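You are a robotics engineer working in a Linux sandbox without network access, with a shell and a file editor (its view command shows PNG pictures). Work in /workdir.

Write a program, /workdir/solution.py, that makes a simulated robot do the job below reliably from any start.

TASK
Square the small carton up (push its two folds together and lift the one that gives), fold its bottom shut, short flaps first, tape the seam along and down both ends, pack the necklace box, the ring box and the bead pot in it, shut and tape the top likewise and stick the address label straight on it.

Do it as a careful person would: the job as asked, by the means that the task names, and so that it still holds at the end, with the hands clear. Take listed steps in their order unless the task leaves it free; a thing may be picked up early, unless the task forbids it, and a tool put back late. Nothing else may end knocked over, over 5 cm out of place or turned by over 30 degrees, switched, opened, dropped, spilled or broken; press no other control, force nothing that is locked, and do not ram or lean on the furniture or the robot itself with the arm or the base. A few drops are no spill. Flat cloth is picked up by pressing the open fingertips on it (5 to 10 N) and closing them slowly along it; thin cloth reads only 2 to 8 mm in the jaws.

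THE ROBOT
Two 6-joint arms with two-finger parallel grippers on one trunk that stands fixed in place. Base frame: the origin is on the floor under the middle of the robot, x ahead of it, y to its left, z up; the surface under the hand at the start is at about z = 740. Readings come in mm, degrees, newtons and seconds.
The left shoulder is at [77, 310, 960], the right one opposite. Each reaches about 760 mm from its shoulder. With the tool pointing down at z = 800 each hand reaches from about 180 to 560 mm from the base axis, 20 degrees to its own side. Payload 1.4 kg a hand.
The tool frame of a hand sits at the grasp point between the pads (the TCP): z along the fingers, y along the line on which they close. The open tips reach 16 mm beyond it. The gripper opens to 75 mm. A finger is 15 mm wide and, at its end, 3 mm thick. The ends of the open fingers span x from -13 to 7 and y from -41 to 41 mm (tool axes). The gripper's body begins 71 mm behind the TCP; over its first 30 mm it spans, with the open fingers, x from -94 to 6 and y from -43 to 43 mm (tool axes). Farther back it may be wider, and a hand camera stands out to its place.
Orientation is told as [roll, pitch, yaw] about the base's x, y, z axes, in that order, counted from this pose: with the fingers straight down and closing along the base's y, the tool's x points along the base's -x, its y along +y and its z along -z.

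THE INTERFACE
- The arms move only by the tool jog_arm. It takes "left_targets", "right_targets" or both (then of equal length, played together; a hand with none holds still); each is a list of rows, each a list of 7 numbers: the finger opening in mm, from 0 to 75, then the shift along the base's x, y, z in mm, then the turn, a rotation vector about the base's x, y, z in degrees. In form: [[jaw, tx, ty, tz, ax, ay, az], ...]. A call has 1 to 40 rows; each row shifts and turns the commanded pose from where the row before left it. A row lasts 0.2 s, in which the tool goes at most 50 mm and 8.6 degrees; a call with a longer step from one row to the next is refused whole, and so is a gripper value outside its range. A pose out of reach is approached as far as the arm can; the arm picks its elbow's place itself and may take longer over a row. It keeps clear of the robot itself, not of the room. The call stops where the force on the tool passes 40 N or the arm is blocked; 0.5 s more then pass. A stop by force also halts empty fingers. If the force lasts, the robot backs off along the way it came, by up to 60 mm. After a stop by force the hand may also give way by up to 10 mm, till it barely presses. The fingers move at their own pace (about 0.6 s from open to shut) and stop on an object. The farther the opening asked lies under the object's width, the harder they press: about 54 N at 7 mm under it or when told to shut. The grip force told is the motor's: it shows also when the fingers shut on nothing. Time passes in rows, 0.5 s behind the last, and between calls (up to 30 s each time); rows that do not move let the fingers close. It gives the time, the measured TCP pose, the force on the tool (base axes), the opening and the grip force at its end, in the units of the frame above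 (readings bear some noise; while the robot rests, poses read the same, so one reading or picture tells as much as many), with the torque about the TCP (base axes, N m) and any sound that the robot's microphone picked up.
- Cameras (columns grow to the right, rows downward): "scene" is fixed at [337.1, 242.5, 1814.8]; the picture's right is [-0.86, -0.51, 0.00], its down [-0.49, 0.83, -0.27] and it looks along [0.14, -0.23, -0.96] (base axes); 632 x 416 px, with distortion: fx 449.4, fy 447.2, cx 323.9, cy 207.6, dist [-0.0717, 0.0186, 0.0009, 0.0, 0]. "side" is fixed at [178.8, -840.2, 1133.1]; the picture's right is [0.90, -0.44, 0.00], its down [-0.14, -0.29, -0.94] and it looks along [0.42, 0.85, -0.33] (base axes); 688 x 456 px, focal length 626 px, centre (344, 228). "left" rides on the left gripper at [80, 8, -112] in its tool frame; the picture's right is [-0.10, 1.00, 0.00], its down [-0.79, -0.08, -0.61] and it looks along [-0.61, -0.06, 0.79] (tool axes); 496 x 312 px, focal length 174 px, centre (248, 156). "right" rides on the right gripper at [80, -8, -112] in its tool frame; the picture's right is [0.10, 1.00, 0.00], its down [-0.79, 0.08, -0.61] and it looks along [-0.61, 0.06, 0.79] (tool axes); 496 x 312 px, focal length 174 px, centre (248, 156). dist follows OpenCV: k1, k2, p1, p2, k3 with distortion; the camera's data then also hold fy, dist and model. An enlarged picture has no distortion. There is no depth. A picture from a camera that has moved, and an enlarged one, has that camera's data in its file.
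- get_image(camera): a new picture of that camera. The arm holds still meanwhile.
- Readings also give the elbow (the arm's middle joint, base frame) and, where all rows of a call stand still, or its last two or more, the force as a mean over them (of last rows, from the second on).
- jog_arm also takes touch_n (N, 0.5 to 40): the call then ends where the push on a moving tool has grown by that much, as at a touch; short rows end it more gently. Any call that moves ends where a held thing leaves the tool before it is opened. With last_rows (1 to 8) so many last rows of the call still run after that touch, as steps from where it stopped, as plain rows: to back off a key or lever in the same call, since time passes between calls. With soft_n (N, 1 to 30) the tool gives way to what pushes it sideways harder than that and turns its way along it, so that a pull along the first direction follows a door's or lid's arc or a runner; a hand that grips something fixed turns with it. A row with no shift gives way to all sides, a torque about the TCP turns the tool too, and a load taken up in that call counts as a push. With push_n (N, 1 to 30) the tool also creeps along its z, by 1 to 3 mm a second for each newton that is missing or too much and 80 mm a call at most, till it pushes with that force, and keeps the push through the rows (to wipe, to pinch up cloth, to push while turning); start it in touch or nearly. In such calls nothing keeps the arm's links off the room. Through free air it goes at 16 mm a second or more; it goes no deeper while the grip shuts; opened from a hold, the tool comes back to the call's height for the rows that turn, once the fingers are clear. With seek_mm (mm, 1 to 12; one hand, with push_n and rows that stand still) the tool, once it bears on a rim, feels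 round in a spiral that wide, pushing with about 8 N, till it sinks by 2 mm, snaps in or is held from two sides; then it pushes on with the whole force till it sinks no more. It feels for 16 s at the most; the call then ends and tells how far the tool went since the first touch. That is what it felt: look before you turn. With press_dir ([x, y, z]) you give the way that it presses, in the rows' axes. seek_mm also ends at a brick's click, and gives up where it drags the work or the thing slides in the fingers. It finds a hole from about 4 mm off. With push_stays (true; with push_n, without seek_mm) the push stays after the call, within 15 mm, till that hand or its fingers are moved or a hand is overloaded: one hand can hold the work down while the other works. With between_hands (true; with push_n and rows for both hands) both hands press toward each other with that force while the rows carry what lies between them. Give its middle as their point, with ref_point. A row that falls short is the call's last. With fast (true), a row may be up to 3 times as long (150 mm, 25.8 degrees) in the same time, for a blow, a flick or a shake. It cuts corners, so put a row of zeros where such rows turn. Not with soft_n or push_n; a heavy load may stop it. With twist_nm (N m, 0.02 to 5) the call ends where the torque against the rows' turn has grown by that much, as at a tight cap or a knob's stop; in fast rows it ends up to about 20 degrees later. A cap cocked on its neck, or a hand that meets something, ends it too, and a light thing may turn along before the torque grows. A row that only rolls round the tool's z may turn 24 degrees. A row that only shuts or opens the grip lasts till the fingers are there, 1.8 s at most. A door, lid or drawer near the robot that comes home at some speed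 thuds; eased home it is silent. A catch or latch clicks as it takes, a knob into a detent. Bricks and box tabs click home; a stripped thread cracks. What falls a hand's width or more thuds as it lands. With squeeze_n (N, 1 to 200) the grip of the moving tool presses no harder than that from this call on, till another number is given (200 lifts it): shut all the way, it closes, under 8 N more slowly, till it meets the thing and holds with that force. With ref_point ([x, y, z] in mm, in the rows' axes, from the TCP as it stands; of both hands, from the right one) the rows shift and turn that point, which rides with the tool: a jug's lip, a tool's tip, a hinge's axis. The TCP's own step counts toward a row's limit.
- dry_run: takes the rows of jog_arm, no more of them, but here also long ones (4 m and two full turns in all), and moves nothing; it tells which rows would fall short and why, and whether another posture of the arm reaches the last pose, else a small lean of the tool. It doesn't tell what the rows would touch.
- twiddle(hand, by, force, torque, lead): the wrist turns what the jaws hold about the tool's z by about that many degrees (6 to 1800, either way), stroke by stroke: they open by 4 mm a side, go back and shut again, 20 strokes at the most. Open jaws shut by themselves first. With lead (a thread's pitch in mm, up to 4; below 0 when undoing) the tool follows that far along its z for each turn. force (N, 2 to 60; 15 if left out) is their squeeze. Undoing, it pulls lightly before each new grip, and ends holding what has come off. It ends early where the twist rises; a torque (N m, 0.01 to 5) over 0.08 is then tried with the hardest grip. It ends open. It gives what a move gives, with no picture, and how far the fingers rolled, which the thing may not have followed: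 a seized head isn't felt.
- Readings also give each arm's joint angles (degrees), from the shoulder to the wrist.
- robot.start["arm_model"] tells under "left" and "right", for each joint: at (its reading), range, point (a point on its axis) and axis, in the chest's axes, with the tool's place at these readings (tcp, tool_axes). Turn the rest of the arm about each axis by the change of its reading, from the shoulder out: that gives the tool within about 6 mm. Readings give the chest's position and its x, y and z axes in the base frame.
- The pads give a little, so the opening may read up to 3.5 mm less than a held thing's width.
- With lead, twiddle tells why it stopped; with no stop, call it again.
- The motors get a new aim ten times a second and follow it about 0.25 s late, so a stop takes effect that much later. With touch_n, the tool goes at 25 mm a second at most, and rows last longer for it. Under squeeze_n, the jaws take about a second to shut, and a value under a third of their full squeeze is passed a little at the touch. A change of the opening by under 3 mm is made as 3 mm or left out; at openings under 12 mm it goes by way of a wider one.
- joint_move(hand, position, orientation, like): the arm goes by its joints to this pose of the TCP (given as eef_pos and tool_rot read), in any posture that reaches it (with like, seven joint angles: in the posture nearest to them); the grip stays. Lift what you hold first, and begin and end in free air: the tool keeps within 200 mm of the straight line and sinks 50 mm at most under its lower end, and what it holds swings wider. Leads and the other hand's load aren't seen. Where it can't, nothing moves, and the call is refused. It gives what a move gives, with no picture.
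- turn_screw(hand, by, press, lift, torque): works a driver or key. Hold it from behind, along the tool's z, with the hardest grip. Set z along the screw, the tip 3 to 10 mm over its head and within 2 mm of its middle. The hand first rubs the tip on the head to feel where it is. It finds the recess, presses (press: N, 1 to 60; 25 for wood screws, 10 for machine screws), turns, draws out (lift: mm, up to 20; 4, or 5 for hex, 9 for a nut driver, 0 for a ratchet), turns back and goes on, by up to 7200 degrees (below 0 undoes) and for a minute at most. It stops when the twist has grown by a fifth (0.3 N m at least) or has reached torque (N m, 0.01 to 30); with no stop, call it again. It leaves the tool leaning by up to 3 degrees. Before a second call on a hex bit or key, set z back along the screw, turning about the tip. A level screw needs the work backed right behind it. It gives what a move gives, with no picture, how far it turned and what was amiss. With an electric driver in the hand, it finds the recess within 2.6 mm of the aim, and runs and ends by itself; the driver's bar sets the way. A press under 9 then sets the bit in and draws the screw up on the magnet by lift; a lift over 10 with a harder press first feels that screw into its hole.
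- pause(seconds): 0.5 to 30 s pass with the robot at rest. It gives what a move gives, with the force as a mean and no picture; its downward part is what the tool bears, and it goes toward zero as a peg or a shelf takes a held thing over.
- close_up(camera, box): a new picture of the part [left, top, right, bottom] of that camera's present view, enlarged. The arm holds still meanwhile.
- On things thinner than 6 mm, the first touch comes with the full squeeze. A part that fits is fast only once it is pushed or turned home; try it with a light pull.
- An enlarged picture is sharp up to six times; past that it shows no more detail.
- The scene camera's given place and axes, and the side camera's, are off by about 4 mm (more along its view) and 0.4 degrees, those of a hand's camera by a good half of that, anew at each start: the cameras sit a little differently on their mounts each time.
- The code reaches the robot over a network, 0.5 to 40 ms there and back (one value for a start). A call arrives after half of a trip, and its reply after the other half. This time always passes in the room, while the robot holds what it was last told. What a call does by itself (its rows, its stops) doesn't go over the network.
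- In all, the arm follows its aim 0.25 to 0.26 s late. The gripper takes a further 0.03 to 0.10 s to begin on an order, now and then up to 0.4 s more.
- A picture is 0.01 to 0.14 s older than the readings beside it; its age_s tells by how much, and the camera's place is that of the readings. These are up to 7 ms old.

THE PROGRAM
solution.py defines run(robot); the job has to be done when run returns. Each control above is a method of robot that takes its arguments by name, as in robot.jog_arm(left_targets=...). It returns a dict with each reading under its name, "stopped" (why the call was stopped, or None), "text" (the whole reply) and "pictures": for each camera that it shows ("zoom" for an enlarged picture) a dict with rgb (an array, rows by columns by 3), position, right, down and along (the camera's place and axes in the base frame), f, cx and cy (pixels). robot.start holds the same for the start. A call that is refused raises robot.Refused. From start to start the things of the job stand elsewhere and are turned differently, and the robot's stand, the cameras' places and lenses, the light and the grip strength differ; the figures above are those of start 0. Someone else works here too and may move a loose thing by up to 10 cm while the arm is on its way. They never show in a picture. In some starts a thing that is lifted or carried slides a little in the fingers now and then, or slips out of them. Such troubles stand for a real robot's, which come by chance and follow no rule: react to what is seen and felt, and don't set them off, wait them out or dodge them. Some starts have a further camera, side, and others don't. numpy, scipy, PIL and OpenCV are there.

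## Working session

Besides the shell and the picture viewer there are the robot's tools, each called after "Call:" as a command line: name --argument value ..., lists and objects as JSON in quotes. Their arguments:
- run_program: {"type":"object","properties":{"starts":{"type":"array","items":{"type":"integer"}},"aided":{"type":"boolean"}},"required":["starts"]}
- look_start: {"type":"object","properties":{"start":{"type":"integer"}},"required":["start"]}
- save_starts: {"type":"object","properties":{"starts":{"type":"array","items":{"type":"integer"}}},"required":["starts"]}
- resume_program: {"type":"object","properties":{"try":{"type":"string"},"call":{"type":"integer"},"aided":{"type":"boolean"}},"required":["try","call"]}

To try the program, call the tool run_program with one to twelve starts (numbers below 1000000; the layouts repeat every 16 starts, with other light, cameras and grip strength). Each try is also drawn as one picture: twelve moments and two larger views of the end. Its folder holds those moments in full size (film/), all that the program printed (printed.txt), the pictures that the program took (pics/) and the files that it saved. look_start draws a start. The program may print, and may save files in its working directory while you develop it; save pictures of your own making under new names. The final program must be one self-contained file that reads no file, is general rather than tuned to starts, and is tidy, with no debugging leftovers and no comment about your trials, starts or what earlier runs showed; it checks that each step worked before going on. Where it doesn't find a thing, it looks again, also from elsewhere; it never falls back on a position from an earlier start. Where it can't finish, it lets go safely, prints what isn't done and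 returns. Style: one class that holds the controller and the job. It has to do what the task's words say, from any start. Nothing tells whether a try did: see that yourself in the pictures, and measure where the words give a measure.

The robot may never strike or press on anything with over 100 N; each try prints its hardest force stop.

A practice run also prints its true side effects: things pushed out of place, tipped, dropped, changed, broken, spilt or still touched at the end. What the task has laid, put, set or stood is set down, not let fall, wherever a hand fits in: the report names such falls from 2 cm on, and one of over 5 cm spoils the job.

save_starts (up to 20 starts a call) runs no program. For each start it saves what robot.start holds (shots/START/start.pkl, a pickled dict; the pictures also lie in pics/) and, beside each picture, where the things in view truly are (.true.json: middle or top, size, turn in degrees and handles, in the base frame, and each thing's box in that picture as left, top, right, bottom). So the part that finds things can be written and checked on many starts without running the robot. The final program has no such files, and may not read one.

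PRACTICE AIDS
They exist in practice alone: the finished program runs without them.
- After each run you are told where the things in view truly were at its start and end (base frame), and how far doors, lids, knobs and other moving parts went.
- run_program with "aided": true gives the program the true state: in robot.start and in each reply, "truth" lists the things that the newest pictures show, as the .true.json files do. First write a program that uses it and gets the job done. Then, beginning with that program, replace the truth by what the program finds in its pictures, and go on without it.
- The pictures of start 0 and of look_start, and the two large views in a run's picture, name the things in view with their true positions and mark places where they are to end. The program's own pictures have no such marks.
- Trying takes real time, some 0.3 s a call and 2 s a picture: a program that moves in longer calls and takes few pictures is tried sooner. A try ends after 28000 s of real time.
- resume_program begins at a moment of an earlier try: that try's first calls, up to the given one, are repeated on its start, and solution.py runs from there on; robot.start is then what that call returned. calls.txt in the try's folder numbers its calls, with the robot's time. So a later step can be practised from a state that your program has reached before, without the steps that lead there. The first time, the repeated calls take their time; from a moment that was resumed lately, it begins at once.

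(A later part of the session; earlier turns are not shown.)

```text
truly, at the start (base frame, mm): small carton middle [424.0, -192.0, 742.0], turned -79.0 degrees; necklace box middle [420.0, 10.0, 753.0], turned -94.0 degrees; small carton inside top [380.0, -200.0, 813.0], turned -79.0 degrees; ring box middle [277.0, -38.0, 758.0], turned -146.0 degrees; bead pot middle [398.0, 134.0, 767.0], turned 72.0 degrees; address label middle [538.0, 30.0, 815.0], turned -90.0 degrees; small carton left bottom flap middle [337.0, -178.0, 748.0], turned to 0.0 degrees (shut 90.0, open 0.0); small carton front bottom flap middle [339.0, -208.0, 742.0], turned to 0.0 degrees (shut 90.0, open 0.0); small carton left wall middle [418.0, -162.0, 748.0], turned to 2.0 degrees (shut 90.0, open 0.0); small carton back bottom flap middle [365.0, -345.0, 751.0], turned to 0.0 degrees (shut 90.0, open 0.0); small carton back wall middle [450.0, -329.0, 751.0], turned to 178.0 degrees (shut 90.0, open 0.0); small carton left top flap middle [499.0, -147.0, 748.0], turned to 0.0 degrees (shut 90.0, open 0.0); small carton right bottom flap middle [375.0, -374.0, 744.0], turned to -0.0 degrees (shut 90.0, open 0.0); small carton front top flap middle [509.0, -176.0, 742.0], turned to 0.0 degrees (shut 90.0, open 0.0); small carton right wall middle [456.0, -359.0, 744.0], turned to 2.0 degrees (shut 90.0, open 0.0); small carton back top flap middle [535.0, -313.0, 751.0], turned to 0.0 degrees (shut 90.0, open 0.0)
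truly, at the end (base frame, mm): small carton middle [490.0, -56.0, 792.0], turned -38.0 degrees; necklace box middle [464.0, -83.0, 760.0], turned -34.0 degrees; small carton inside top [446.0, -113.0, 748.0], turned -38.0 degrees; ring box middle [466.0, -156.0, 765.0], turned 54.0 degrees; bead pot middle [420.0, -128.0, 773.0], turned 92.0 degrees; address label middle [464.0, -87.0, 845.0], turned -128.0 degrees; red tape gun middle [450.0, -617.0, 769.0], turned 6.0 degrees
truly, parts that move: small carton left bottom flap turns from 90 (shut) to 0 (open) degrees: 0 at the start, 0 to 138.7 on the way, 89.7 at the end; small carton front bottom flap turns from 90 (shut) to 0 (open) degrees: 0 at the start, -0.8 to 90.3 on the way, 90 at the end; small carton left wall turns from 90 (shut) to 0 (open) degrees: 2 at the start, 2 to 135 on the way, 89.2 at the end; small carton back bottom flap turns from 90 (shut) to 0 (open) degrees: 0 at the start, -21.4 to 90.3 on the way, 90 at the end; small carton back wall turns from 90 (shut) to 0 (open) degrees: 178 at the start, 45 to 178 on the way, 90.8 at the end; small carton left top flap turns from 90 (shut) to 0 (open) degrees: 0 at the start, -1.5 to 132.3 on the way, 90 at the end; small carton right bottom flap turns from 90 (shut) to 0 (open) degrees: -0 at the start, -0 to 134.2 on the way, 89.7 at the end; small carton front top flap turns from 90 (shut) to 0 (open) degrees: 0 at the start, -20.7 to 90.3 on the way, 90.3 at the end
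trouble: the left hand is caught on something
trouble: the left hand is caught on something
trouble: the left hand is caught on something
The carton is packed, taped and labelled.

start 95: the program ran to its end; ended at 1386 s after 713 calls; force stops 0; side effects: none; picture: runs/153_start95/film.png
truly, at the start (base frame, mm): small carton middle [413.0, -93.0, 742.0], turned -92.0 degrees; necklace box middle [471.0, 102.0, 753.0], turned -90.0 degrees; small carton inside top [369.0, -91.0, 813.0], turned -92.0 degrees; ring box middle [585.0, 39.0, 758.0], turned 108.0 degrees; bead pot middle [316.0, 65.0, 767.0], turned 53.0 degrees; address label middle [586.0, 186.0, 815.0], turned -79.0 degrees; small carton left bottom flap middle [332.0, -60.0, 748.0], turned to 0.0 degrees (shut 90.0, open 0.0); small carton front bottom flap middle [327.0, -90.0, 742.0], turned to 0.0 degrees (shut 90.0, open 0.0); small carton back bottom flap middle [322.0, -229.0, 751.0], turned to 0.0 degrees (shut 90.0, open 0.0); small carton left wall middle [414.0, -62.0, 748.0], turned to 2.0 degrees (shut 90.0, open 0.0); small carton back wall middle [409.0, -232.0, 751.0], turned to 178.0 degrees (shut 90.0, open 0.0); small carton left top flap middle [497.0, -65.0, 748.0], turned to 0.0 degrees (shut 90.0, open 0.0); small carton front top flap middle [500.0, -96.0, 742.0], turned to 0.0 degrees (shut 90.0, open 0.0); small carton back top flap middle [495.0, -235.0, 751.0], turned to 0.0 degrees (shut 90.0, open 0.0); label feeder middle [624.0, 194.0, 777.0], turned -79.0 degrees
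truly, at the end (base frame, mm): small carton middle [477.0, -49.0, 792.0], turned -38.0 degrees; necklace box middle [451.0, -79.0, 760.0], turned -37.0 degrees; small carton inside top [433.0, -106.0, 748.0], turned -38.0 degrees; ring box middle [446.0, -148.0, 765.0], turned 142.0 degrees; bead pot middle [405.0, -120.0, 773.0], turned 77.0 degrees; address label middle [459.0, -81.0, 845.0], turned -129.0 degrees; red tape gun middle [498.0, -572.0, 769.0], turned 23.0 degrees
truly, parts that move: small carton left bottom flap turns from 90 (shut) to 0 (open) degrees: 0 at the start, 0 to 136.4 on the way, 89.7 at the end; small carton front bottom flap turns from 90 (shut) to 0 (open) degrees: 0 at the start, 0 to 90.3 on the way, 90 at the end; small carton back bottom flap turns from 90 (shut) to 0 (open) degrees: 0 at the start, -22.9 to 90.3 on the way, 90 at the end; small carton left wall turns from 90 (shut) to 0 (open) degrees: 2 at the start, 2 to 135 on the way, 89.3 at the end; small carton back wall turns from 90 (shut) to 0 (open) degrees: 178 at the start, 45 to 178 on the way, 90.7 at the end; small carton left top flap turns from 90 (shut) to 0 (open) degrees: 0 at the start, -1.6 to 132.4 on the way, 90 at the end; small carton front top flap turns from 90 (shut) to 0 (open) degrees: 0 at the start, -22.4 to 90.3 on the way, 90.3 at the end; small carton back top flap turns from 90 (shut) to 0 (open) degrees: 0 at the start, 0 to 90.3 on the way, 90.2 at the end
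trouble: an arm was stopped (stopped in row 7 (right hand): the held thing left the tool; the commanded pose is now the measured one)
trouble: the label isn't seen to lie straight on the carton
trouble: the label isn't seen on its feeder
trouble: the label isn't seen on its feeder
trouble: the label isn't seen on its feeder
trouble: the label isn't seen on its feeder
Not done: stick the label on, and all that follows it.

start 96: the program ran to its end; ended at 1367 s after 669 calls; force stops 0; side effects: none; picture: runs/153_start96/film.png
truly, at the start (base frame, mm): small carton middle [552.0, -164.0, 742.0], turned -96.0 degrees; necklace box middle [378.0, 56.0, 753.0], turned 81.0 degrees; small carton inside top [508.0, -159.0, 813.0], turned -96.0 degrees; ring box middle [292.0, 49.0, 758.0], turned 53.0 degrees; bead pot middle [315.0, 266.0, 767.0], turned 86.0 degrees; address label middle [554.0, 98.0, 815.0], turned -69.0 degrees; small carton back bottom flap middle [451.0, -294.0, 751.0], turned to 0.0 degrees (shut 90.0, open 0.0); small carton front bottom flap middle [466.0, -155.0, 742.0], turned to 0.0 degrees (shut 90.0, open 0.0); small carton left bottom flap middle [473.0, -125.0, 748.0], turned to 0.0 degrees (shut 90.0, open 0.0); small carton back wall middle [537.0, -303.0, 751.0], turned to 178.0 degrees (shut 90.0, open 0.0); small carton left wall middle [555.0, -134.0, 748.0], turned to 2.0 degrees (shut 90.0, open 0.0); label feeder middle [589.0, 111.0, 777.0], turned -69.0 degrees; small carton back top flap middle [623.0, -313.0, 751.0], turned to 0.0 degrees (shut 90.0, open 0.0); red tape gun middle [449.0, -513.0, 769.0], turned 5.0 degrees; small carton front top flap middle [638.0, -174.0, 742.0], turned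 to 0.0 degrees (shut 90.0, open 0.0); small carton left top flap middle [637.0, -143.0, 748.0], turned to 0.0 degrees (shut 90.0, open 0.0)
truly, at the end (base frame, mm): small carton middle [487.0, -44.0, 792.0], turned -37.0 degrees; necklace box middle [461.0, -71.0, 760.0], turned -35.0 degrees; small carton inside top [444.0, -101.0, 748.0], turned -37.0 degrees; ring box middle [465.0, -145.0, 765.0], turned -126.0 degrees; bead pot middle [419.0, -116.0, 773.0], turned -98.0 degrees; address label middle [461.0, -74.0, 845.0], turned -127.0 degrees; red tape gun middle [454.0, -519.0, 769.0], turned 6.0 degrees
truly, parts that move: small carton back bottom flap turns from 90 (shut) to 0 (open) degrees: 0 at the start, -18.8 to 90.3 on the way, 90 at the end; small carton front bottom flap turns from 90 (shut) to 0 (open) degrees: 0 at the start, -0.9 to 90.3 on the way, 90 at the end; small carton left bottom flap turns from 90 (shut) to 0 (open) degrees: 0 at the start, 0 to 138.5 on the way, 89.7 at the end; small carton back wall turns from 90 (shut) to 0 (open) degrees: 178 at the start, 45 to 178 on the way, 90.4 at the end; small carton left wall turns from 90 (shut) to 0 (open) degrees: 2 at the start, 2 to 135 on the way, 89.6 at the end; small carton back top flap turns from 90 (shut) to 0 (open) degrees: 0 at the start, 0 to 90.3 on the way, 90.2 at the end; small carton front top flap turns from 90 (shut) to 0 (open) degrees: 0 at the start, -19.8 to 90.3 on the way, 90.3 at the end; small carton left top flap turns from 90 (shut) to 0 (open) degrees: 0 at the start, -1.5 to 133.3 on the way, 90 at the end
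The carton is packed, taped and labelled.

start 97: the program ran to its end; ended at 1193 s after 607 calls; force stops 0; side effects: none; picture: runs/153_start97/film.png
truly, at the start (base frame, mm): small carton middle [483.0, -184.0, 742.0], turned -76.0 degrees; necklace box middle [617.0, 108.0, 753.0], turned 135.0 degrees; small carton inside top [440.0, -195.0, 813.0], turned -76.0 degrees; ring box middle [410.0, -26.0, 758.0], turned -113.0 degrees; bead pot middle [414.0, 57.0, 767.0], turned -9.0 degrees; address label middle [680.0, -91.0, 815.0], turned -58.0 degrees; small carton left bottom flap middle [396.0, -175.0, 748.0], turned to 0.0 degrees (shut 90.0, open 0.0); small carton front bottom flap middle [399.0, -205.0, 742.0], turned to 0.0 degrees (shut 90.0, open 0.0); small carton left wall middle [476.0, -155.0, 748.0], turned to 2.0 degrees (shut 90.0, open 0.0); small carton back bottom flap middle [434.0, -341.0, 751.0], turned to 0.0 degrees (shut 90.0, open 0.0); small carton right bottom flap middle [445.0, -369.0, 744.0], turned to -0.0 degrees (shut 90.0, open 0.0); small carton back wall middle [517.0, -319.0, 751.0], turned to 178.0 degrees (shut 90.0, open 0.0); small carton left top flap middle [556.0, -134.0, 748.0], turned to 0.0 degrees (shut 90.0, open 0.0); small carton front top flap middle [567.0, -163.0, 742.0], turned to 0.0 degrees (shut 90.0, open 0.0); small carton right wall middle [525.0, -349.0, 744.0], turned to 2.0 degrees (shut 90.0, open 0.0); small carton back top flap middle [601.0, -298.0, 751.0], turned to 0.0 degrees (shut 90.0, open 0.0)
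truly, at the end (base frame, mm): small carton middle [486.0, -57.0, 792.0], turned -36.0 degrees; necklace box middle [463.0, -84.0, 760.0], turned 146.0 degrees; small carton inside top [444.0, -115.0, 748.0], turned -36.0 degrees; ring box middle [465.0, -154.0, 765.0], turned -126.0 degrees; bead pot middle [420.0, -129.0, 773.0], turned 1.0 degrees; address label middle [680.0, -91.0, 815.0], turned -58.0 degrees; red tape gun middle [532.0, -618.0, 769.0], turned 24.0 degrees; small carton back top flap middle [416.0, -155.0, 870.0], turned to 40.5 degrees (shut 90.0, open 0.0)
truly, parts that move: small carton left bottom flap turns from 90 (shut) to 0 (open) degrees: 0 at the start, 0 to 136.6 on the way, 89.7 at the end; small carton front bottom flap turns from 90 (shut) to 0 (open) degrees: 0 at the start, -0.7 to 90.3 on the way, 90.1 at the end; small carton left wall turns from 90 (shut) to 0 (open) degrees: 2 at the start, 2 to 135 on the way, 89.4 at the end; small carton back bottom flap turns from 90 (shut) to 0 (open) degrees: 0 at the start, -20.1 to 90.3 on the way, 90.1 at the end; small carton right bottom flap turns from 90 (shut) to 0 (open) degrees: -0 at the start, -0 to 125.1 on the way, 89.7 at the end; small carton back wall turns from 90 (shut) to 0 (open) degrees: 178 at the start, 45 to 178 on the way, 90.6 at the end; small carton left top flap turns from 90 (shut) to 0 (open) degrees: 0 at the start, -1.7 to 132.9 on the way, 86.2 at the end; small carton front top flap turns from 90 (shut) to 0 (open) degrees: 0 at the start, -20 to 83.4 on the way, 40.2 at the end
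trouble: an arm was stopped (stopped in row 5 (left hand): the held thing left the tool; the commanded pose is now the measured one)
trouble: an arm was stopped (stopped in row 5 (right hand): the held thing left the tool; the commanded pose is now the measured one)
trouble: the carton isn't seen in any state that it should be in
trouble: the carton isn't seen in any state that it should be in
trouble: the carton isn't seen in any state that it should be in
Not done: slide the carton to where it can tape the top, and all that follows it.

start 98: the program ran to its end; ended at 1271 s after 643 calls; force stops 0; side effects: none; picture: runs/153_start98/film.png
truly, at the start (base frame, mm): necklace box middle [497.0, 101.0, 753.0], turned 110.0 degrees; small carton inside top [394.0, -122.0, 813.0], turned -90.0 degrees; ring box middle [560.0, 265.0, 758.0], turned 19.0 degrees; bead pot middle [370.0, 194.0, 767.0], turned -110.0 degrees; address label middle [660.0, 131.0, 815.0], turned -120.0 degrees; small carton left bottom flap middle [356.0, -91.0, 748.0], turned to 0.0 degrees (shut 90.0, open 0.0); small carton front bottom flap middle [352.0, -122.0, 742.0], turned to 0.0 degrees (shut 90.0, open 0.0); small carton left wall middle [439.0, -92.0, 748.0], turned to 2.0 degrees (shut 90.0, open 0.0); small carton back bottom flap middle [351.0, -261.0, 751.0], turned to 0.0 degrees (shut 90.0, open 0.0); small carton right bottom flap middle [355.0, -292.0, 744.0], turned to -0.0 degrees (shut 90.0, open 0.0); small carton back wall middle [437.0, -262.0, 751.0], turned to 178.0 degrees (shut 90.0, open 0.0); small carton right wall middle [437.0, -293.0, 744.0], turned to 2.0 degrees (shut 90.0, open 0.0); small carton left top flap middle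 [521.0, -93.0, 748.0], turned to 0.0 degrees (shut 90.0, open 0.0); small carton front top flap middle [525.0, -123.0, 742.0], turned to 0.0 degrees (shut 90.0, open 0.0); small carton back top flap middle [524.0, -263.0, 751.0], turned to 0.0 degrees (shut 90.0, open 0.0); small carton right top flap middle [519.0, -293.0, 744.0], turned to -0.0 degrees (shut 90.0, open 0.0)
truly, at the end (base frame, mm): small carton middle [488.0, -53.0, 792.0], turned -36.0 degrees; necklace box middle [459.0, -79.0, 760.0], turned -33.0 degrees; small carton inside top [446.0, -111.0, 748.0], turned -36.0 degrees; ring box middle [461.0, -152.0, 765.0], turned -37.0 degrees; bead pot middle [415.0, -122.0, 773.0], turned 66.0 degrees; address label middle [467.0, -80.0, 845.0], turned -126.0 degrees; red tape gun middle [542.0, -512.0, 769.0], turned 5.0 degrees
truly, parts that move: small carton left bottom flap turns from 90 (shut) to 0 (open) degrees: 0 at the start, 0 to 135.2 on the way, 89.7 at the end; small carton front bottom flap turns from 90 (shut) to 0 (open) degrees: 0 at the start, -0.1 to 90.3 on the way, 90 at the end; small carton left wall turns from 90 (shut) to 0 (open) degrees: 2 at the start, 2 to 135 on the way, 89.7 at the end; small carton back bottom flap turns from 90 (shut) to 0 (open) degrees: 0 at the start, -21.3 to 90.3 on the way, 90 at the end; small carton right bottom flap turns from 90 (shut) to 0 (open) degrees: -0 at the start, -0 to 125.4 on the way, 89.7 at the end; small carton back wall turns from 90 (shut) to 0 (open) degrees: 178 at the start, 45 to 178 on the way, 90.3 at the end; small carton right wall turns from 90 (shut) to 0 (open) degrees: 2 at the start, 2 to 135 on the way, 89.7 at the end; small carton left top flap turns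 from 90 (shut) to 0 (open) degrees: 0 at the start, -1.8 to 118.8 on the way, 90 at the end
The carton is packed, taped and labelled.

start 99: the program ran to its end; ended at 1391 s after 695 calls; force stops 0; side effects: none; picture: runs/153_start99/film.png
truly, at the start (base frame, mm): small carton middle [449.0, -176.0, 742.0], turned 13.0 degrees; necklace box middle [453.0, 86.0, 753.0], turned -86.0 degrees; small carton inside top [459.0, -220.0, 813.0], turned 13.0 degrees; ring box middle [375.0, 43.0, 758.0], turned -52.0 degrees; bead pot middle [376.0, 126.0, 767.0], turned 144.0 degrees; address label middle [629.0, 96.0, 815.0], turned -112.0 degrees; small carton left wall middle [420.0, -183.0, 748.0], turned to 2.0 degrees (shut 90.0, open 0.0); small carton left top flap middle [401.0, -103.0, 748.0], turned to 0.0 degrees (shut 90.0, open 0.0); small carton left bottom flap middle [438.0, -263.0, 748.0], turned to 0.0 degrees (shut 90.0, open 0.0); small carton front top flap middle [429.0, -92.0, 742.0], turned to 0.0 degrees (shut 90.0, open 0.0); small carton front bottom flap middle [468.0, -260.0, 742.0], turned to 0.0 degrees (shut 90.0, open 0.0); small carton back wall middle [585.0, -145.0, 751.0], turned to 178.0 degrees (shut 90.0, open 0.0); small carton back top flap middle [566.0, -61.0, 751.0], turned to 0.0 degrees (shut 90.0, open 0.0); small carton back bottom flap middle [605.0, -229.0, 751.0], turned to 0.0 degrees (shut 90.0, open 0.0); small carton right top flap middle [596.0, -58.0, 744.0], turned to -0.0 degrees (shut 90.0, open 0.0); small carton right bottom flap middle [633.0, -218.0, 744.0], turned to -0.0 degrees (shut 90.0, open 0.0)
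truly, at the end (base frame, mm): small carton middle [486.0, -56.0, 792.0], turned -38.0 degrees; necklace box middle [459.0, -83.0, 760.0], turned -36.0 degrees; small carton inside top [442.0, -112.0, 748.0], turned -38.0 degrees; ring box middle [455.0, -153.0, 765.0], turned 141.0 degrees; bead pot middle [414.0, -125.0, 773.0], turned -48.0 degrees; address label middle [467.0, -85.0, 845.0], turned -130.0 degrees; red tape gun middle [507.0, -516.0, 769.0], turned 5.0 degrees
truly, parts that move: small carton left wall turns from 90 (shut) to 0 (open) degrees: 2 at the start, 2 to 135 on the way, 89.5 at the end; small carton left top flap turns from 90 (shut) to 0 (open) degrees: 0 at the start, -1.5 to 132.3 on the way, 90 at the end; small carton left bottom flap turns from 90 (shut) to 0 (open) degrees: 0 at the start, 0 to 134.9 on the way, 89.7 at the end; small carton front top flap turns from 90 (shut) to 0 (open) degrees: 0 at the start, -22 to 90.3 on the way, 90.3 at the end; small carton front bottom flap turns from 90 (shut) to 0 (open) degrees: 0 at the start, -1.1 to 90.3 on the way, 90 at the end; small carton back wall turns from 90 (shut) to 0 (open) degrees: 178 at the start, 45 to 178 on the way, 90.5 at the end; small carton back top flap turns from 90 (shut) to 0 (open) degrees: 0 at the start, 0 to 90.3 on the way, 90.2 at the end; small carton back bottom flap turns from 90 (shut) to 0 (open) degrees: 0 at the start, -17.7 to 90.3 on the way, 90 at the end
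trouble: the bead pot is out of reach
The carton is packed, taped and labelled.

start 100: the program ran to its end; ended at 1346 s after 687 calls; force stops 0; side effects: none; picture: runs/153_start100/film.png
truly, at the start (base frame, mm): small carton middle [475.0, -249.0, 742.0], turned 0.0 degrees; necklace box middle [431.0, 43.0, 753.0], turned 179.0 degrees; small carton inside top [475.0, -293.0, 813.0], turned 0.0 degrees; ring box middle [463.0, -61.0, 758.0], turned 178.0 degrees; bead pot middle [521.0, 140.0, 767.0], turned 166.0 degrees; address label middle [617.0, 81.0, 815.0], turned -78.0 degrees; small carton left wall middle [445.0, -249.0, 748.0], turned to 2.0 degrees (shut 90.0, open 0.0); small carton left top flap middle [445.0, -166.0, 748.0], turned to 0.0 degrees (shut 90.0, open 0.0); small carton left bottom flap middle [444.0, -331.0, 748.0], turned to 0.0 degrees (shut 90.0, open 0.0); small carton front top flap middle [475.0, -162.0, 742.0], turned to 0.0 degrees (shut 90.0, open 0.0); small carton front bottom flap middle [475.0, -335.0, 742.0], turned to 0.0 degrees (shut 90.0, open 0.0); small carton back wall middle [615.0, -249.0, 751.0], turned to 178.0 degrees (shut 90.0, open 0.0); small carton back top flap middle [615.0, -163.0, 751.0], turned to 0.0 degrees (shut 90.0, open 0.0); small carton back bottom flap middle [614.0, -335.0, 751.0], turned to 0.0 degrees (shut 90.0, open 0.0); red tape gun middle [499.0, -513.0, 769.0], turned 5.0 degrees; small carton right top flap middle [645.0, -166.0, 744.0], turned to -0.0 degrees (shut 90.0, open 0.0)
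truly, at the end (base frame, mm): small carton middle [498.0, -49.0, 792.0], turned -36.0 degrees; necklace box middle [470.0, -72.0, 760.0], turned 143.0 degrees; small carton inside top [455.0, -107.0, 748.0], turned -36.0 degrees; ring box middle [475.0, -148.0, 765.0], turned 145.0 degrees; bead pot middle [428.0, -118.0, 773.0], turned -19.0 degrees; address label middle [477.0, -80.0, 845.0], turned -129.0 degrees; red tape gun middle [496.0, -516.0, 769.0], turned 5.0 degrees
truly, parts that move: small carton left wall turns from 90 (shut) to 0 (open) degrees: 2 at the start, 2 to 135 on the way, 89.7 at the end; small carton left top flap turns from 90 (shut) to 0 (open) degrees: 0 at the start, -1.5 to 133.3 on the way, 90 at the end; small carton left bottom flap turns from 90 (shut) to 0 (open) degrees: 0 at the start, 0 to 133.8 on the way, 89.7 at the end; small carton front top flap turns from 90 (shut) to 0 (open) degrees: 0 at the start, -18.9 to 90.3 on the way, 90.3 at the end; small carton front bottom flap turns from 90 (shut) to 0 (open) degrees: 0 at the start, -1.3 to 90.3 on the way, 90 at the end; small carton back wall turns from 90 (shut) to 0 (open) degrees: 178 at the start, 45 to 178 on the way, 90.3 at the end; small carton back top flap turns from 90 (shut) to 0 (open) degrees: 0 at the start, 0 to 90.3 on the way, 90.2 at the end; small carton back bottom flap turns from 90 (shut) to 0 (open) degrees: 0 at the start, -19 to 90.3 on the way, 90 at the end
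The carton is packed, taped and labelled.

start 101: the program ran to its end; ended at 1077 s after 485 calls; force stops 0; side effects: none; picture: runs/153_start101/film.png
truly, at the start (base frame, mm): small carton middle [419.0, -54.0, 742.0], turned -90.0 degrees; necklace box middle [346.0, 379.0, 753.0], turned -2.0 degrees; small carton inside top [374.0, -54.0, 813.0], turned -90.0 degrees; ring box middle [310.0, 114.0, 758.0], turned -62.0 degrees; bead pot middle [350.0, 215.0, 767.0], turned -30.0 degrees; address label middle [458.0, 208.0, 815.0], turned -103.0 degrees; small carton front bottom flap middle [333.0, -54.0, 742.0], turned to 0.0 degrees (shut 90.0, open 0.0); small carton left bottom flap middle [336.0, -24.0, 748.0], turned to 0.0 degrees (shut 90.0, open 0.0); small carton back bottom flap middle [333.0, -194.0, 751.0], turned to 0.0 degrees (shut 90.0, open 0.0); small carton left wall middle [419.0, -24.0, 748.0], turned to 2.0 degrees (shut 90.0, open 0.0); small carton right bottom flap middle [337.0, -224.0, 744.0], turned to -0.0 degrees (shut 90.0, open 0.0); small carton back wall middle [419.0, -194.0, 751.0], turned to 178.0 degrees (shut 90.0, open 0.0); small carton right wall middle [419.0, -224.0, 744.0], turned to 2.0 degrees (shut 90.0, open 0.0); label feeder middle [495.0, 199.0, 777.0], turned -103.0 degrees; small carton left top flap middle [501.0, -24.0, 748.0], turned to 0.0 degrees (shut 90.0, open 0.0); small carton front top flap middle [505.0, -54.0, 742.0], turned to 0.0 degrees (shut 90.0, open 0.0)
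truly, at the end (base frame, mm): small carton middle [574.0, -172.0, 792.0], turned -49.0 degrees; necklace box middle [544.0, -189.0, 760.0], turned -48.0 degrees; small carton inside top [520.0, -218.0, 748.0], turned -49.0 degrees; ring box middle [520.0, -251.0, 771.0], turned -49.0 degrees; bead pot middle [471.0, -197.0, 771.0], turned -143.0 degrees; address label middle [458.0, 208.0, 815.0], turned -103.0 degrees; red tape gun middle [455.0, -570.0, 769.0], turned 27.0 degrees; small carton back top flap middle [467.0, -265.0, 879.0], turned to 1.4 degrees (shut 90.0, open 0.0); small carton back wall middle [466.0, -266.0, 792.0], turned to 90.6 degrees (shut 90.0, open 0.0); small carton right top flap middle [564.0, -271.0, 852.0], turned to 69.6 degrees (shut 90.0, open 0.0)
truly, parts that move: small carton front bottom flap turns from 90 (shut) to 0 (open) degrees: 0 at the start, 0 to 90.3 on the way, 90.2 at the end; small carton left bottom flap turns from 90 (shut) to 0 (open) degrees: 0 at the start, 0 to 136.8 on the way, 89.9 at the end; small carton back bottom flap turns from 90 (shut) to 0 (open) degrees: 0 at the start, -18 to 90.3 on the way, 90.2 at the end; small carton left wall turns from 90 (shut) to 0 (open) degrees: 2 at the start, 2 to 135 on the way, 89.4 at the end; small carton right bottom flap turns from 90 (shut) to 0 (open) degrees: -0 at the start, -0 to 122.6 on the way, 89.9 at the end; small carton back wall turns from 90 (shut) to 0 (open) degrees: 178 at the start, 45 to 178 on the way, 90.6 at the end; small carton right wall turns from 90 (shut) to 0 (open) degrees: 2 at the start, 2 to 135 on the way, 89.4 at the end; small carton left top flap turns from 90 (shut) to 0 (open) degrees: 0 at the start, -2.2 to 0.1 on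 the way, 0.1 at the end
trouble: an arm was stopped (stopped in row 16 (right hand): the held thing left the tool; the commanded pose is now the measured one)
trouble: the left arm can't reach its goal
trouble: the left arm can't reach its goal
trouble: the left arm can't reach its goal
trouble: the left arm can't reach its goal
trouble: the left arm can't reach its goal
Not done: slide the carton to where it can fold the top's left flap, and all that follows it.

start 102: the program ran to its end; ended at 1272 s after 666 calls; force stops 1, the hardest at 40 N; side effects: none; picture: runs/153_start102/film.png
truly, at the start (base frame, mm): small carton middle [381.0, -57.0, 742.0], turned -58.0 degrees; necklace box middle [415.0, 233.0, 753.0], turned 32.0 degrees; small carton inside top [343.0, -80.0, 813.0], turned -58.0 degrees; ring box middle [595.0, 11.0, 758.0], turned -172.0 degrees; bead pot middle [393.0, 112.0, 767.0], turned 92.0 degrees; address label middle [535.0, 242.0, 815.0], turned -88.0 degrees; small carton left bottom flap middle [295.0, -74.0, 748.0], turned to 0.0 degrees (shut 90.0, open 0.0); small carton front bottom flap middle [307.0, -102.0, 742.0], turned to 0.0 degrees (shut 90.0, open 0.0); small carton left wall middle [365.0, -31.0, 748.0], turned to 2.0 degrees (shut 90.0, open 0.0); small carton back bottom flap middle [380.0, -221.0, 751.0], turned to 0.0 degrees (shut 90.0, open 0.0); small carton back wall middle [454.0, -176.0, 751.0], turned to 178.0 degrees (shut 90.0, open 0.0); small carton left top flap middle [435.0, 12.0, 748.0], turned to 0.0 degrees (shut 90.0, open 0.0); small carton front top flap middle [454.0, -11.0, 742.0], turned to 0.0 degrees (shut 90.0, open 0.0); small carton right bottom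 flap middle [400.0, -245.0, 744.0], turned to -0.0 degrees (shut 90.0, open 0.0); small carton right wall middle [470.0, -202.0, 744.0], turned to 2.0 degrees (shut 90.0, open 0.0); small carton back top flap middle [528.0, -131.0, 751.0], turned to 0.0 degrees (shut 90.0, open 0.0)
truly, at the end (base frame, mm): small carton middle [498.0, -49.0, 792.0], turned -36.0 degrees; necklace box middle [472.0, -75.0, 760.0], turned -34.0 degrees; small carton inside top [456.0, -106.0, 748.0], turned -36.0 degrees; ring box middle [475.0, -149.0, 765.0], turned 144.0 degrees; bead pot middle [428.0, -118.0, 773.0], turned 121.0 degrees; address label middle [477.0, -77.0, 845.0], turned -128.0 degrees; red tape gun middle [424.0, -462.0, 769.0], turned 4.0 degrees
truly, parts that move: small carton left bottom flap turns from 90 (shut) to 0 (open) degrees: 0 at the start, 0 to 135.2 on the way, 89.7 at the end; small carton front bottom flap turns from 90 (shut) to 0 (open) degrees: 0 at the start, -1.2 to 90.3 on the way, 90 at the end; small carton left wall turns from 90 (shut) to 0 (open) degrees: 2 at the start, 2 to 134.2 on the way, 89.5 at the end; small carton back bottom flap turns from 90 (shut) to 0 (open) degrees: 0 at the start, -22.2 to 90.3 on the way, 90 at the end; small carton back wall turns from 90 (shut) to 0 (open) degrees: 178 at the start, 45.8 to 178 on the way, 90.5 at the end; small carton left top flap turns from 90 (shut) to 0 (open) degrees: 0 at the start, -1.5 to 131.7 on the way, 90 at the end; small carton front top flap turns from 90 (shut) to 0 (open) degrees: 0 at the start, -18.2 to 90.3 on the way, 90.3 at the end; small carton right bottom flap turns from 90 (shut) to 0 (open) degrees: -0 at the start, -0 to 133.2 on the way, 89.7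 at the end
trouble: an arm was stopped (stopped in row 7 (right hand): the force on the tool passed its limit at 40 N (the readings are from after the stop); the commanded pose is now the measured one)
The carton is packed, taped and labelled.
```

```bash
cd /workdir; grep -v 't#[0-9]' runs/153_start92/log.txt | grep -vE "^confirm [0-9]{1,2}$|heard: rip$" | cut -c1-170 | sed -n '/STEP.*tape the bottom$/,$p' | head -120
```

```text
STEP #178 390s slide the carton to where it can tape the bottom
axle 1 6.76
   m#188 0.06 [ 441 -108  -37    0    1   85   85   38   38    0]  wall None bot None None None None top None None None None
STEP #189 426s tape the bottom
seen tape gun [ 453.5 -563.4   20.9    0.     0. ] 0.01
seen tape gun [ 451.5 -565.3   20.7    0.     0. ] 0.01
      t#in hand [ 1.7 -2.7  2.4 -0.1 -0.5  1.7] 0.01 [-2.2 -2.9 -4.1]
   !#203 heard: thud
   !#203 stopped in row 3 (right hand): the held thing left the tool; the commanded pose is now the measured one
TROUBLE #203 an arm was stopped (stopped in row 3 (right hand): the held thing left the tool; the commanded pose is now the measured one) ['tape:1814', 'tape_seam:1774', 
   m#212 0.06 [405 -81 -39   0   2  85  85  38  38   0]  wall None bot None None None None top None None None None
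STEP #213 475s find the tape gun
   m#215 0.06 [405 -81 -39   0   2  85  85  38  38   0]  wall None bot None None None None top None None None None
STEP #216 475s lay the tape gun ready
tow [ 751.9 -258.6  103.8    0.     0. ] [ 430.  -430.   103.8    0.     0. ]
   m#223 0.06 [405 -81 -39   0   0  85  85  38  38   0]  wall None bot None None None None top None None None None
STEP #224 498s lay the tape gun ready
seen tape gun [ 477.  -418.9   79.3    0.     0. ] 0.02
seen tape gun [ 476.2 -421.4   79.2    0.     0. ] 0.02
      t#in hand [-0.5 -3.8  1.8 -0.1  0.   2.4] 0.01 [ 0.2 -4.2 -1.7]
   m#244 0.06 [405 -81 -39   0   2  85  85  38  38   0]  wall None bot None None None None top None None None None
STEP #245 526s slide the carton to where it can tape the bottom
axle 1 7.9
   m#255 0.06 [ 443 -104  -37    0    0   85   85   38   38    0]  wall None bot None None None None top None None None None
STEP #256 560s tape the bottom
seen tape gun [ 449.2 -564.7   20.8    0.     0. ] 0.01
seen tape gun [ 448.1 -566.5   20.7    0.     0. ] 0.01
   !#268 stopped in row 6 (right hand): the held thing left the tool; the commanded pose is now the measured one
TROUBLE #268 an arm was stopped (stopped in row 6 (right hand): the held thing left the tool; the commanded pose is now the measured one) ['tape:1814', 'tape_seam:1772', 
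   m#277 0.06 [ 443 -104  -37    0    0   85   85   38   38    0]  wall None bot None None None None top None None None None
STEP #278 601s find the tape gun
   m#280 0.06 [ 443 -104  -37    0    1   85   85   38   38    0]  wall None bot None None None None top None None None None
STEP #281 601s tape the bottom
seen tape gun [ 464.5 -551.7   58.1    0.     0. ] 0.02
seen tape gun [ 463.1 -553.6   58.     0.     0. ] 0.02
   !#294 stopped in row 15 (right hand): the held thing left the tool; the commanded pose is now the measured one
TROUBLE #294 an arm was stopped (stopped in row 15 (right hand): the held thing left the tool; the commanded pose is now the measured one) ['tape:1814', 'tape_seam:1772',
   m#303 0.06 [ 443 -104  -37    0    1   85   85   38   38    0]  wall None bot None None None None top None None None None
STEP #304 644s find the tape gun
   m#306 0.06 [ 444 -104  -37    0    1   85   85   38   38    0]  wall None bot None None None None top None None None None
STEP #307 644s lay the tape gun ready
seen tape gun [ 483.8 -409.8  143.5    0.     0. ] 0.05
seen tape gun [ 482.4 -411.   143.3    0.     0. ] 0.05
      t#in hand [ 11.7  22.1  -3.3   1.   -2.3 -24.7] 0.05 [-18.2  63.4  -4.8]
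SLID [ 11.7  22.1   0.    0.    0.  -24.7] 0.05
   m#327 0.06 [ 443 -104  -37    0    1   85   85   38   38    0]  wall None bot None None None None top None None None None
STEP #328 674s tape the bottom
seen tape gun [ 457.5 -556.9   40.7    0.     0. ] 0.01
seen tape gun [ 455.8 -559.2   40.6    0.     0. ] 0.01
   !#337 stopped in row 1 (right hand): the held thing left the tool; the commanded pose is now the measured one
TROUBLE #337 an arm was stopped (stopped in row 1 (right hand): the held thing left the tool; the commanded pose is now the measured one) ['tape:1814', 'tape_seam:1771', 
   m#348 0.06 [ 443 -104  -37    0    0   85   85   38   38    0]  wall None bot None None None None top None None None None
STEP #349 711s tape the bottom
seen tape gun [ 458.7 -556.7   41.2    0.     0. ] 0.02
seen tape gun [ 458.6 -557.7   41.5    0.     0. ] 0.01
      t#in hand [ 0.6 -2.6  1.4  0.2 -0.9  2.2] 0.01 [-1.3 -4.7 -4.2]
   !#366 stopped in row 25 (left hand): the arm was blocked (hand on something outside); the commanded pose is now the measured one
TROUBLE #366 an arm was stopped (stopped in row 25 (left hand): the arm was blocked (hand on something outside); the commanded pose is now the measured one) ['tape:1814',
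      t#in hand [-1.5 -0.9  1.2 -0.1  0.2 -1. ] 0.01 [ 1.6  4.4 -0.7]
   m#383 0.07 [ 432 -104  -39    0    3   85   85   38   38    0]  wall None bot None None None None top None None None None
moved tape gun [ 468.4 -559.5   43.4    0.     0. ] 0.09
STEP #384 780s tape the bottom
END cpu 53.77
```

View /workdir/runs/153_start92/film.png

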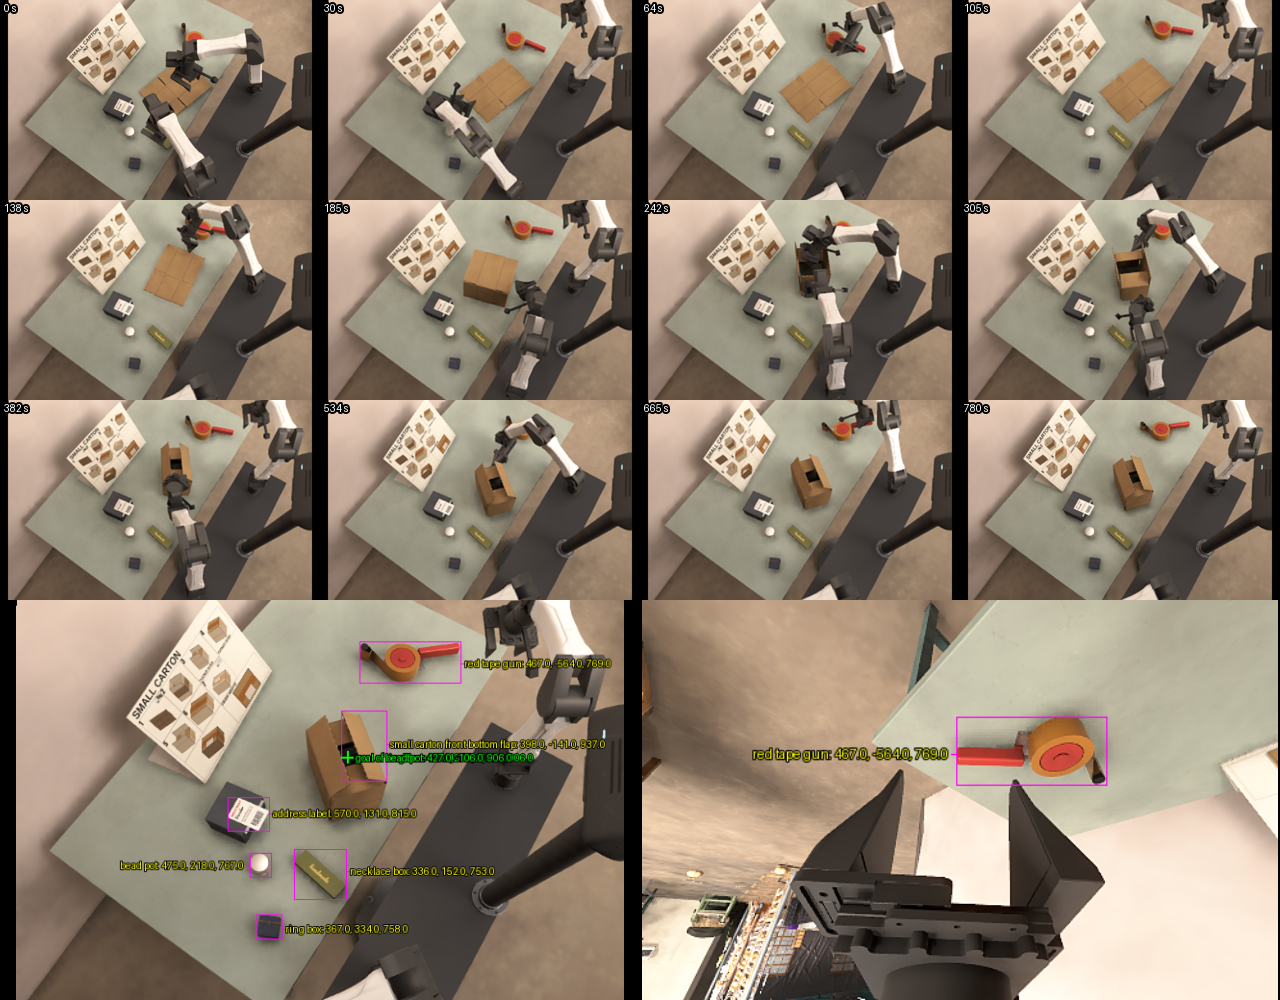

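```bash
cd /workdir && f() { grep -v 't#[0-9]' runs/153_start$1/log.txt | grep -vE "^confirm [0-9]{1,2}$|heard: rip$|t#in hand|^bend" | sed 's/ wall None.*//' | cut -c1-${3:-210} | grep -B${2:-6} -A${4:-5} TROUBLE; }; for s in 93 ; do echo == $s; f $s 14 | head -30; done;  for s in 91 94 99 102; do echo == $s; f $s 4 300 3; done
```

```text
== 93
seen bead pot [604.6  -9.7  50.2   0. ] 0.26
seen bead pot [605.   -7.2  38.3   0. ] 0.26
seen bead pot [606.4  -3.   36.5  90. ] 0.25
seen bead pot [610.5  -8.7  29.7  90. ] 0.26
seen bead pot [609.3  -7.6  27.3  90. ] 0.21
dragged [ 420.2 -163.6  -27.1] [ 460. -140.  -84.] [ 447.3 -148.2  -51.6]
dragged [ 447.3 -148.2  -51.6] [ 460. -140.  -84.] [ 472.8 -137.7  -80.7]
flat 338.33
span 23 325.76
   m#176 0.03 [ 473 -140  -73   90    6    0    0    0    0    0] 
STEP #177 300s stand the carton with its bottom up
pinch (27, 60, 30) 6
   m#187 0.12 [ 473 -169  -53    0  -26    0    0    0   -3    0] 
STEP #188 327s fold the bottom's right flap
TROUBLE #188 the right arm can't reach its goal ['fold_short:1386', 'approach:722', 'travel:709', 'path:671']
   m#193 0.12 [ 473 -169  -53    0  -26    0    0    0   -3    0] 
STEP #194 336s fold the bottom's right flap
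TROUBLE #194 the right arm can't reach its goal ['fold_short:1386', 'approach:722', 'travel:709', 'path:671']
   m#199 0.12 [ 473 -169  -53    0  -27    0    0    0   -3    0] 
STEP #200 344s fold the bottom's right flap
TROUBLE #200 the right arm can't reach its goal ['fold_short:1386', 'approach:722', 'travel:709', 'path:671']
   m#205 0.12 [ 473 -169  -53    0  -26    0    0    0   -3    0] 
STEP #206 353s fold the bottom's right flap
TROUBLE #206 the right arm can't reach its goal ['fold_short:1386', 'approach:722', 'travel:709', 'path:671']
   m#211 0.12 [ 473 -169  -53    0  -26    0    0    0   -3    0] 
STEP #212 361s fold the bottom's right flap
TROUBLE #212 the right arm can't reach its goal ['fold_short:1386', 'approach:722', 'travel:709', 'path:671']
   m#217 0.12 [ 474 -169  -53    0  -26    0    0    0   -3    0] 
STEP #218 370s fold the bottom's right flap
END cpu 37.2
== 91
dragged [ 426.2 -280.8  -63. ] [ 440. -170.  -88.] [ 442.1 -191.2  -86.9]
flat 337.28
span 23 322.18
   !#114 stopped in row 17 (right hand): the force on the tool passed its limit at 40 N (the readings are from after the stop); the commanded pose is now the measured one
TROUBLE #114 an arm was stopped (stopped in row 17 (right hand): the force on the tool passed its limit at 40 N (the readings are from after the stop); the commanded pose is now the measured one) ['square_up:1247', 'bend_over:1263', 'move:2097', 'move:586', 'play:612']
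   m#125 0.03 [ 448 -208  -68   90   47    0    0    0    0    0] 
moved tape gun [ 488.1 -570.3   35.4    0.     0. ] 0.11
STEP #126 232s square the carton up
== 94
tape [17 15 15 15 14 15 14 14]
   m#294 0.02 [ 443 -111  -37    0   -1   90   90   90   90    0] 
STEP #295 570s slide the carton to where it can roll the carton over
axle 1 6.08
TROUBLE #297 the left hand is caught on something ['slide:1487', 'carry:1475', 'approach:722', 'travel:711']
   m#306 0.02 [ 438 -119  -38    0   -1   90   90   90   90    0] 
STEP #307 611s slide the carton to where it can roll the carton over
axle 1 6.76
TROUBLE #309 the left hand is caught on something ['slide:1487', 'carry:1475', 'approach:722', 'travel:711']
   m#319 0.02 [ 434 -123  -39    0   -2   90   90   90   90    0] 
STEP #320 653s slide the carton to where it can roll the carton over
axle 1 6.76
TROUBLE #322 the left hand is caught on something ['slide:1487', 'carry:1475', 'approach:722', 'travel:711']
   m#332 0.02 [ 432 -128  -40    0   -1   90   90   90   90    0] 
STEP #333 694s slide the carton to where it can roll the carton over
axle 1 6.76
== 99
   m#423 0.09 [ 475 -187  -57    0    4    0    0    0   -3   90] 
STEP #424 876s pack the bead pot
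seen bead pot [371.8 130.9  -4.6   0. ] 0.24
seen bead pot [371.2 128.1 -89.1  90. ] 0.44
TROUBLE #431 the bead pot is out of reach ['pack:1520', 'pick:1026', 'plan:1509']
   m#437 0.09 [ 475 -186  -56    0    5    0    0    0   -3   90] 
STEP #438 902s pack the bead pot
seen bead pot [369.3 130.6 -91.7   0. ] 0.21
== 102
dragged [369.2 -57.1 -58.6] [ 460. -140.  -84.] [ 451.6 -131.4  -78.8]
flat 337.46
span 23 321.55
   !#115 stopped in row 7 (right hand): the force on the tool passed its limit at 40 N (the readings are from after the stop); the commanded pose is now the measured one
TROUBLE #115 an arm was stopped (stopped in row 7 (right hand): the force on the tool passed its limit at 40 N (the readings are from after the stop); the commanded pose is now the measured one) ['square_up:1247', 'bend_over:1265', 'go:589', 'move:2097', 'move:586', 'play:612']
   m#127 0.02 [ 444 -110  -73   90   -2    0    0    0    0    0] 
STEP #128 234s stand the carton with its bottom up
pinch (27, 60, 30) 6
```

```bash
cd /workdir && f() { grep -v 't#[0-9]' runs/153_start$1/log.txt | grep -vE "^confirm [0-9]{1,2}$|heard: rip$|t#in hand|^bend" | sed 's/ wall None.*//' | cut -c1-${3:-210} | grep -B${2:-6} -A${4:-5} TROUBLE; }; for s in 95 97 101; do echo == $s; f $s 5 290 8 | head -48; done
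```

```text
== 95
seen ring box [399.8 202.5  63.3   0. ] 0.06
seen ring box [400.2 204.5  63.2   0. ] 0.06
seen ring box [356.   21.2  63.9   0. ] 0.11
seen ring box [356.4  21.7  64.    0. ] 0.11
   !#413 stopped in row 7 (right hand): the held thing left the tool; the commanded pose is now the measured one
TROUBLE #413 an arm was stopped (stopped in row 7 (right hand): the held thing left the tool; the commanded pose is now the measured one) ['pack:1531', 'travel:709', 'go:589', 'move:2097', 'move:586', 'play:612']
   m#420 0.10 [ 480 -185  -55    0    3    0    0    0   -3   90] 
STEP #421 840s find the ring box
inside ring box [41.4 26.4 -0.4] 0.0 1.0
   m#426 0.10 [ 480 -185  -55    0    4    0    0    0   -3   90] 
STEP #427 848s pack the ring box
seen ring box [356.4   2.6 -41.8   0. ] 0.09
seen ring box [356.8   4.  -41.5   0. ] 0.11
down 25 [-1.1  0.6  2.3]
--
tape [18 18 18 18 18 17 17 17]
   m#626 0.12 [ 445 -106  -38    0    4   90   90   90   90   90] 
STEP #627 1228s stick the label on
   m#666 0.12 [ 445 -106  -38    0    1   90   90   90   90   90] 
label [ 0.9 -1.3 -1.1] 0.34
TROUBLE #667 the label isn't seen to lie straight on the carton ['stick_label:1942']
   m#672 0.12 [ 444 -106  -38    0    2   90   90   90   90   90] 
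STEP #673 1324s stick the label on
TROUBLE #676 the label isn't seen on its feeder ['stick_label:1902', 'take_label:1882', 'find_label:1855']
   m#682 0.12 [ 444 -106  -38    0    2   90   90   90   90   90] 
STEP #683 1340s stick the label on
TROUBLE #686 the label isn't seen on its feeder ['stick_label:1902', 'take_label:1882', 'find_label:1855']
   m#692 0.12 [ 444 -106  -38    0    2   90   90   90   90   90] 
STEP #693 1355s stick the label on
TROUBLE #696 the label isn't seen on its feeder ['stick_label:1902', 'take_label:1882', 'find_label:1855']
   m#702 0.11 [ 444 -106  -38    0    3   90   90   90   90   90] 
STEP #703 1370s stick the label on
TROUBLE #706 the label isn't seen on its feeder ['stick_label:1902', 'take_label:1882', 'find_label:1855']
   m#712 0.12 [ 445 -105  -38    0    2   90   90   90   90   90] 
STEP #713 1386s stick the label on
END cpu 109.75
== 97
SLID [0.5 5.4 0.  0.  0.  2.8] 0.04
STEP #63 114s square the carton up
seen bead pot [409.1  63.2 -10.1   0. ] 0.13
seen bead pot [408.3  62.9  -8.7   0. ] 0.15
   !#74 stopped in row 5 (left hand): the held thing left the tool; the commanded pose is now the measured one
TROUBLE #74 an arm was stopped (stopped in row 5 (left hand): the held thing left the tool; the commanded pose is now the measured one) ['square_up:1225', 'make_room:1210', 'clear_away:1121', 'shift:1072', 'set_down:1075', 'travel:709', 'go:589', 'move:2097', 'move:586', 'play:612']
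STEP #81 149s find the bead pot
STEP #83 149s square the carton up
seen bead pot [400.9  88.4  -6.6   0. ] 0.13
seen bead pot [400.4  87.9  -3.8   0. ] 0.13
seen bead pot [400.7  88.4  -7.6   0. ] 0.14
seen ring box [403.1 -21.4 -25.4   0. ] 0.12
seen ring box [402.6 -22.3 -26.8   0. ] 0.1
seen ring box [402.5 -22.3 -26.1   0. ] 0.09
--
seen necklace box [612.5 115.4 -45.5   0. ] 0.02
seen necklace box [610.7 114.5 -45.7   0. ] 0.03
seen necklace box [400.8  18.2 -74.6   0. ] 0.06
seen necklace box [401.4  18.  -74.6   0. ] 0.06
   !#400 stopped in row 5 (right hand): the held thing left the tool; the commanded pose is now the measured one
TROUBLE #400 an arm was stopped (stopped in row 5 (right hand): the held thing left the tool; the commanded pose is now the measured one) ['pack:1531', 'travel:709', 'go:589', 'move:2097', 'move:586', 'play:612']
   m#407 0.02 [ 484 -193  -56    0    0    0    0    0   -3   90] 
STEP #408 792s find the necklace box
inside necklace box [ 158.3 -130.9  -41.8] 0.0 1.0
   m#413 0.02 [ 484 -192  -55    0   -2    0    0    0   -3   90] 
STEP #414 799s pack the necklace box
seen necklace box [421.3  38.3 -77.    0. ] 0.02
seen necklace box [421.6  39.  -76.8   0. ] 0.02
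seen necklace box [415.7  44.1 -46.    0. ] 0.05
--
STEP #569 1112s fold the top's near flap
   m#582 0.05 [ 481 -192  -58    0   -1   85   85   38   38   90] 
STEP #583 1139s slide the carton to where it can tape the top
axle 1 8.47
   m#593 1.00 [ 442 -104  -37    0   -1   85   85   38   38   90] 
TROUBLE #593 the carton isn't seen in any state that it should be in ['review:2002', 'measure:2153', 'measure:1328']
   m#598 1.00 [ 442 -104  -37    0   -1   85   85   38   38   90] 
TROUBLE #598 the carton isn't seen in any state that it should be in ['review:2002', 'measure:2153', 'measure:1328']
   m#603 1.00 [ 442 -104  -37    0   -1   85   85   38   38   90] 
TROUBLE #603 the carton isn't seen in any state that it should be in ['review:2002', 'measure:2153', 'measure:1328']
END cpu 107.14
== 101
STEP #342 725s pack the ring box
seen ring box [311.  107.1  27.8   0. ] 0.18
seen ring box [311.8 106.5  28.    0. ] 0.16
   !#353 heard: thud
   !#353 stopped in row 16 (right hand): the held thing left the tool; the commanded pose is now the measured one
TROUBLE #353 an arm was stopped (stopped in row 16 (right hand): the held thing left the tool; the commanded pose is now the measured one) ['pack:1531', 'travel:709', 'go:589', 'move:2097', 'move:586', 'play:612']
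   m#360 0.10 [ 483 -179  -53    0   -1    0    0    0   -3   90] 
STEP #361 758s find the ring box
inside ring box [40.6 27.3 -0.5] 0.0 1.0
   m#366 0.10 [ 483 -178  -53    0   -2    0    0    0   -3   90] 
STEP #367 765s pack the ring box
seen ring box [400.4   3.6 -42.1  90. ] 0.07
seen ring box [399.3   4.4 -41.6  90. ] 0.07
down 25 [-0.7  3.1  3.7]
--
   m#434 0.17 [ 494 -190  -52    0   -2    0   28    0   -3   90] 
STEP #435 914s fold the top's right flap
   m#444 0.23 [ 527 -223  -48    0   -1    0   70    0   -3   90] 
STEP #445 946s slide the carton to where it can fold the top's left flap
axle 4 -6.1
TROUBLE #446 the left arm can't reach its goal ['slide:1487', 'carry:1475', 'approach:722', 'travel:709', 'path:671']
   m#452 0.15 [ 527 -223  -48    0    0    0   70    0   -3   90] 
STEP #453 972s slide the carton to where it can fold the top's left flap
axle 4 -6.1
TROUBLE #454 the left arm can't reach its goal ['slide:1487', 'carry:1475', 'approach:722', 'travel:709', 'path:671']
   m#460 0.14 [ 528 -223  -48    0   -2    0   70    0   -3   90] 
STEP #461 998s slide the carton to where it can fold the top's left flap
axle 4 -6.1
TROUBLE #462 the left arm can't reach its goal ['slide:1487', 'carry:1475', 'approach:722', 'travel:709', 'path:671']
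   m#468 0.15 [ 528 -223  -48    0   -2    0   70    0   -3   90] 
STEP #469 1024s slide the carton to where it can fold the top's left flap
axle 4 -6.1
TROUBLE #470 the left arm can't reach its goal ['slide:1487', 'carry:1475', 'approach:722', 'travel:709', 'path:671']
   m#476 0.15 [ 527 -223  -48    0   -1    0   70    0   -3   90] 
STEP #477 1050s slide the carton to where it can fold the top's left flap
axle 4 -6.1
TROUBLE #478 the left arm can't reach its goal ['slide:1487', 'carry:1475', 'approach:722', 'travel:709', 'path:671']
   m#484 0.15 [ 527 -223  -48    0   -1    0   70    0   -3   90] 
STEP #485 1076s slide the carton to where it can fold the top's left flap
END cpu 150.12
```

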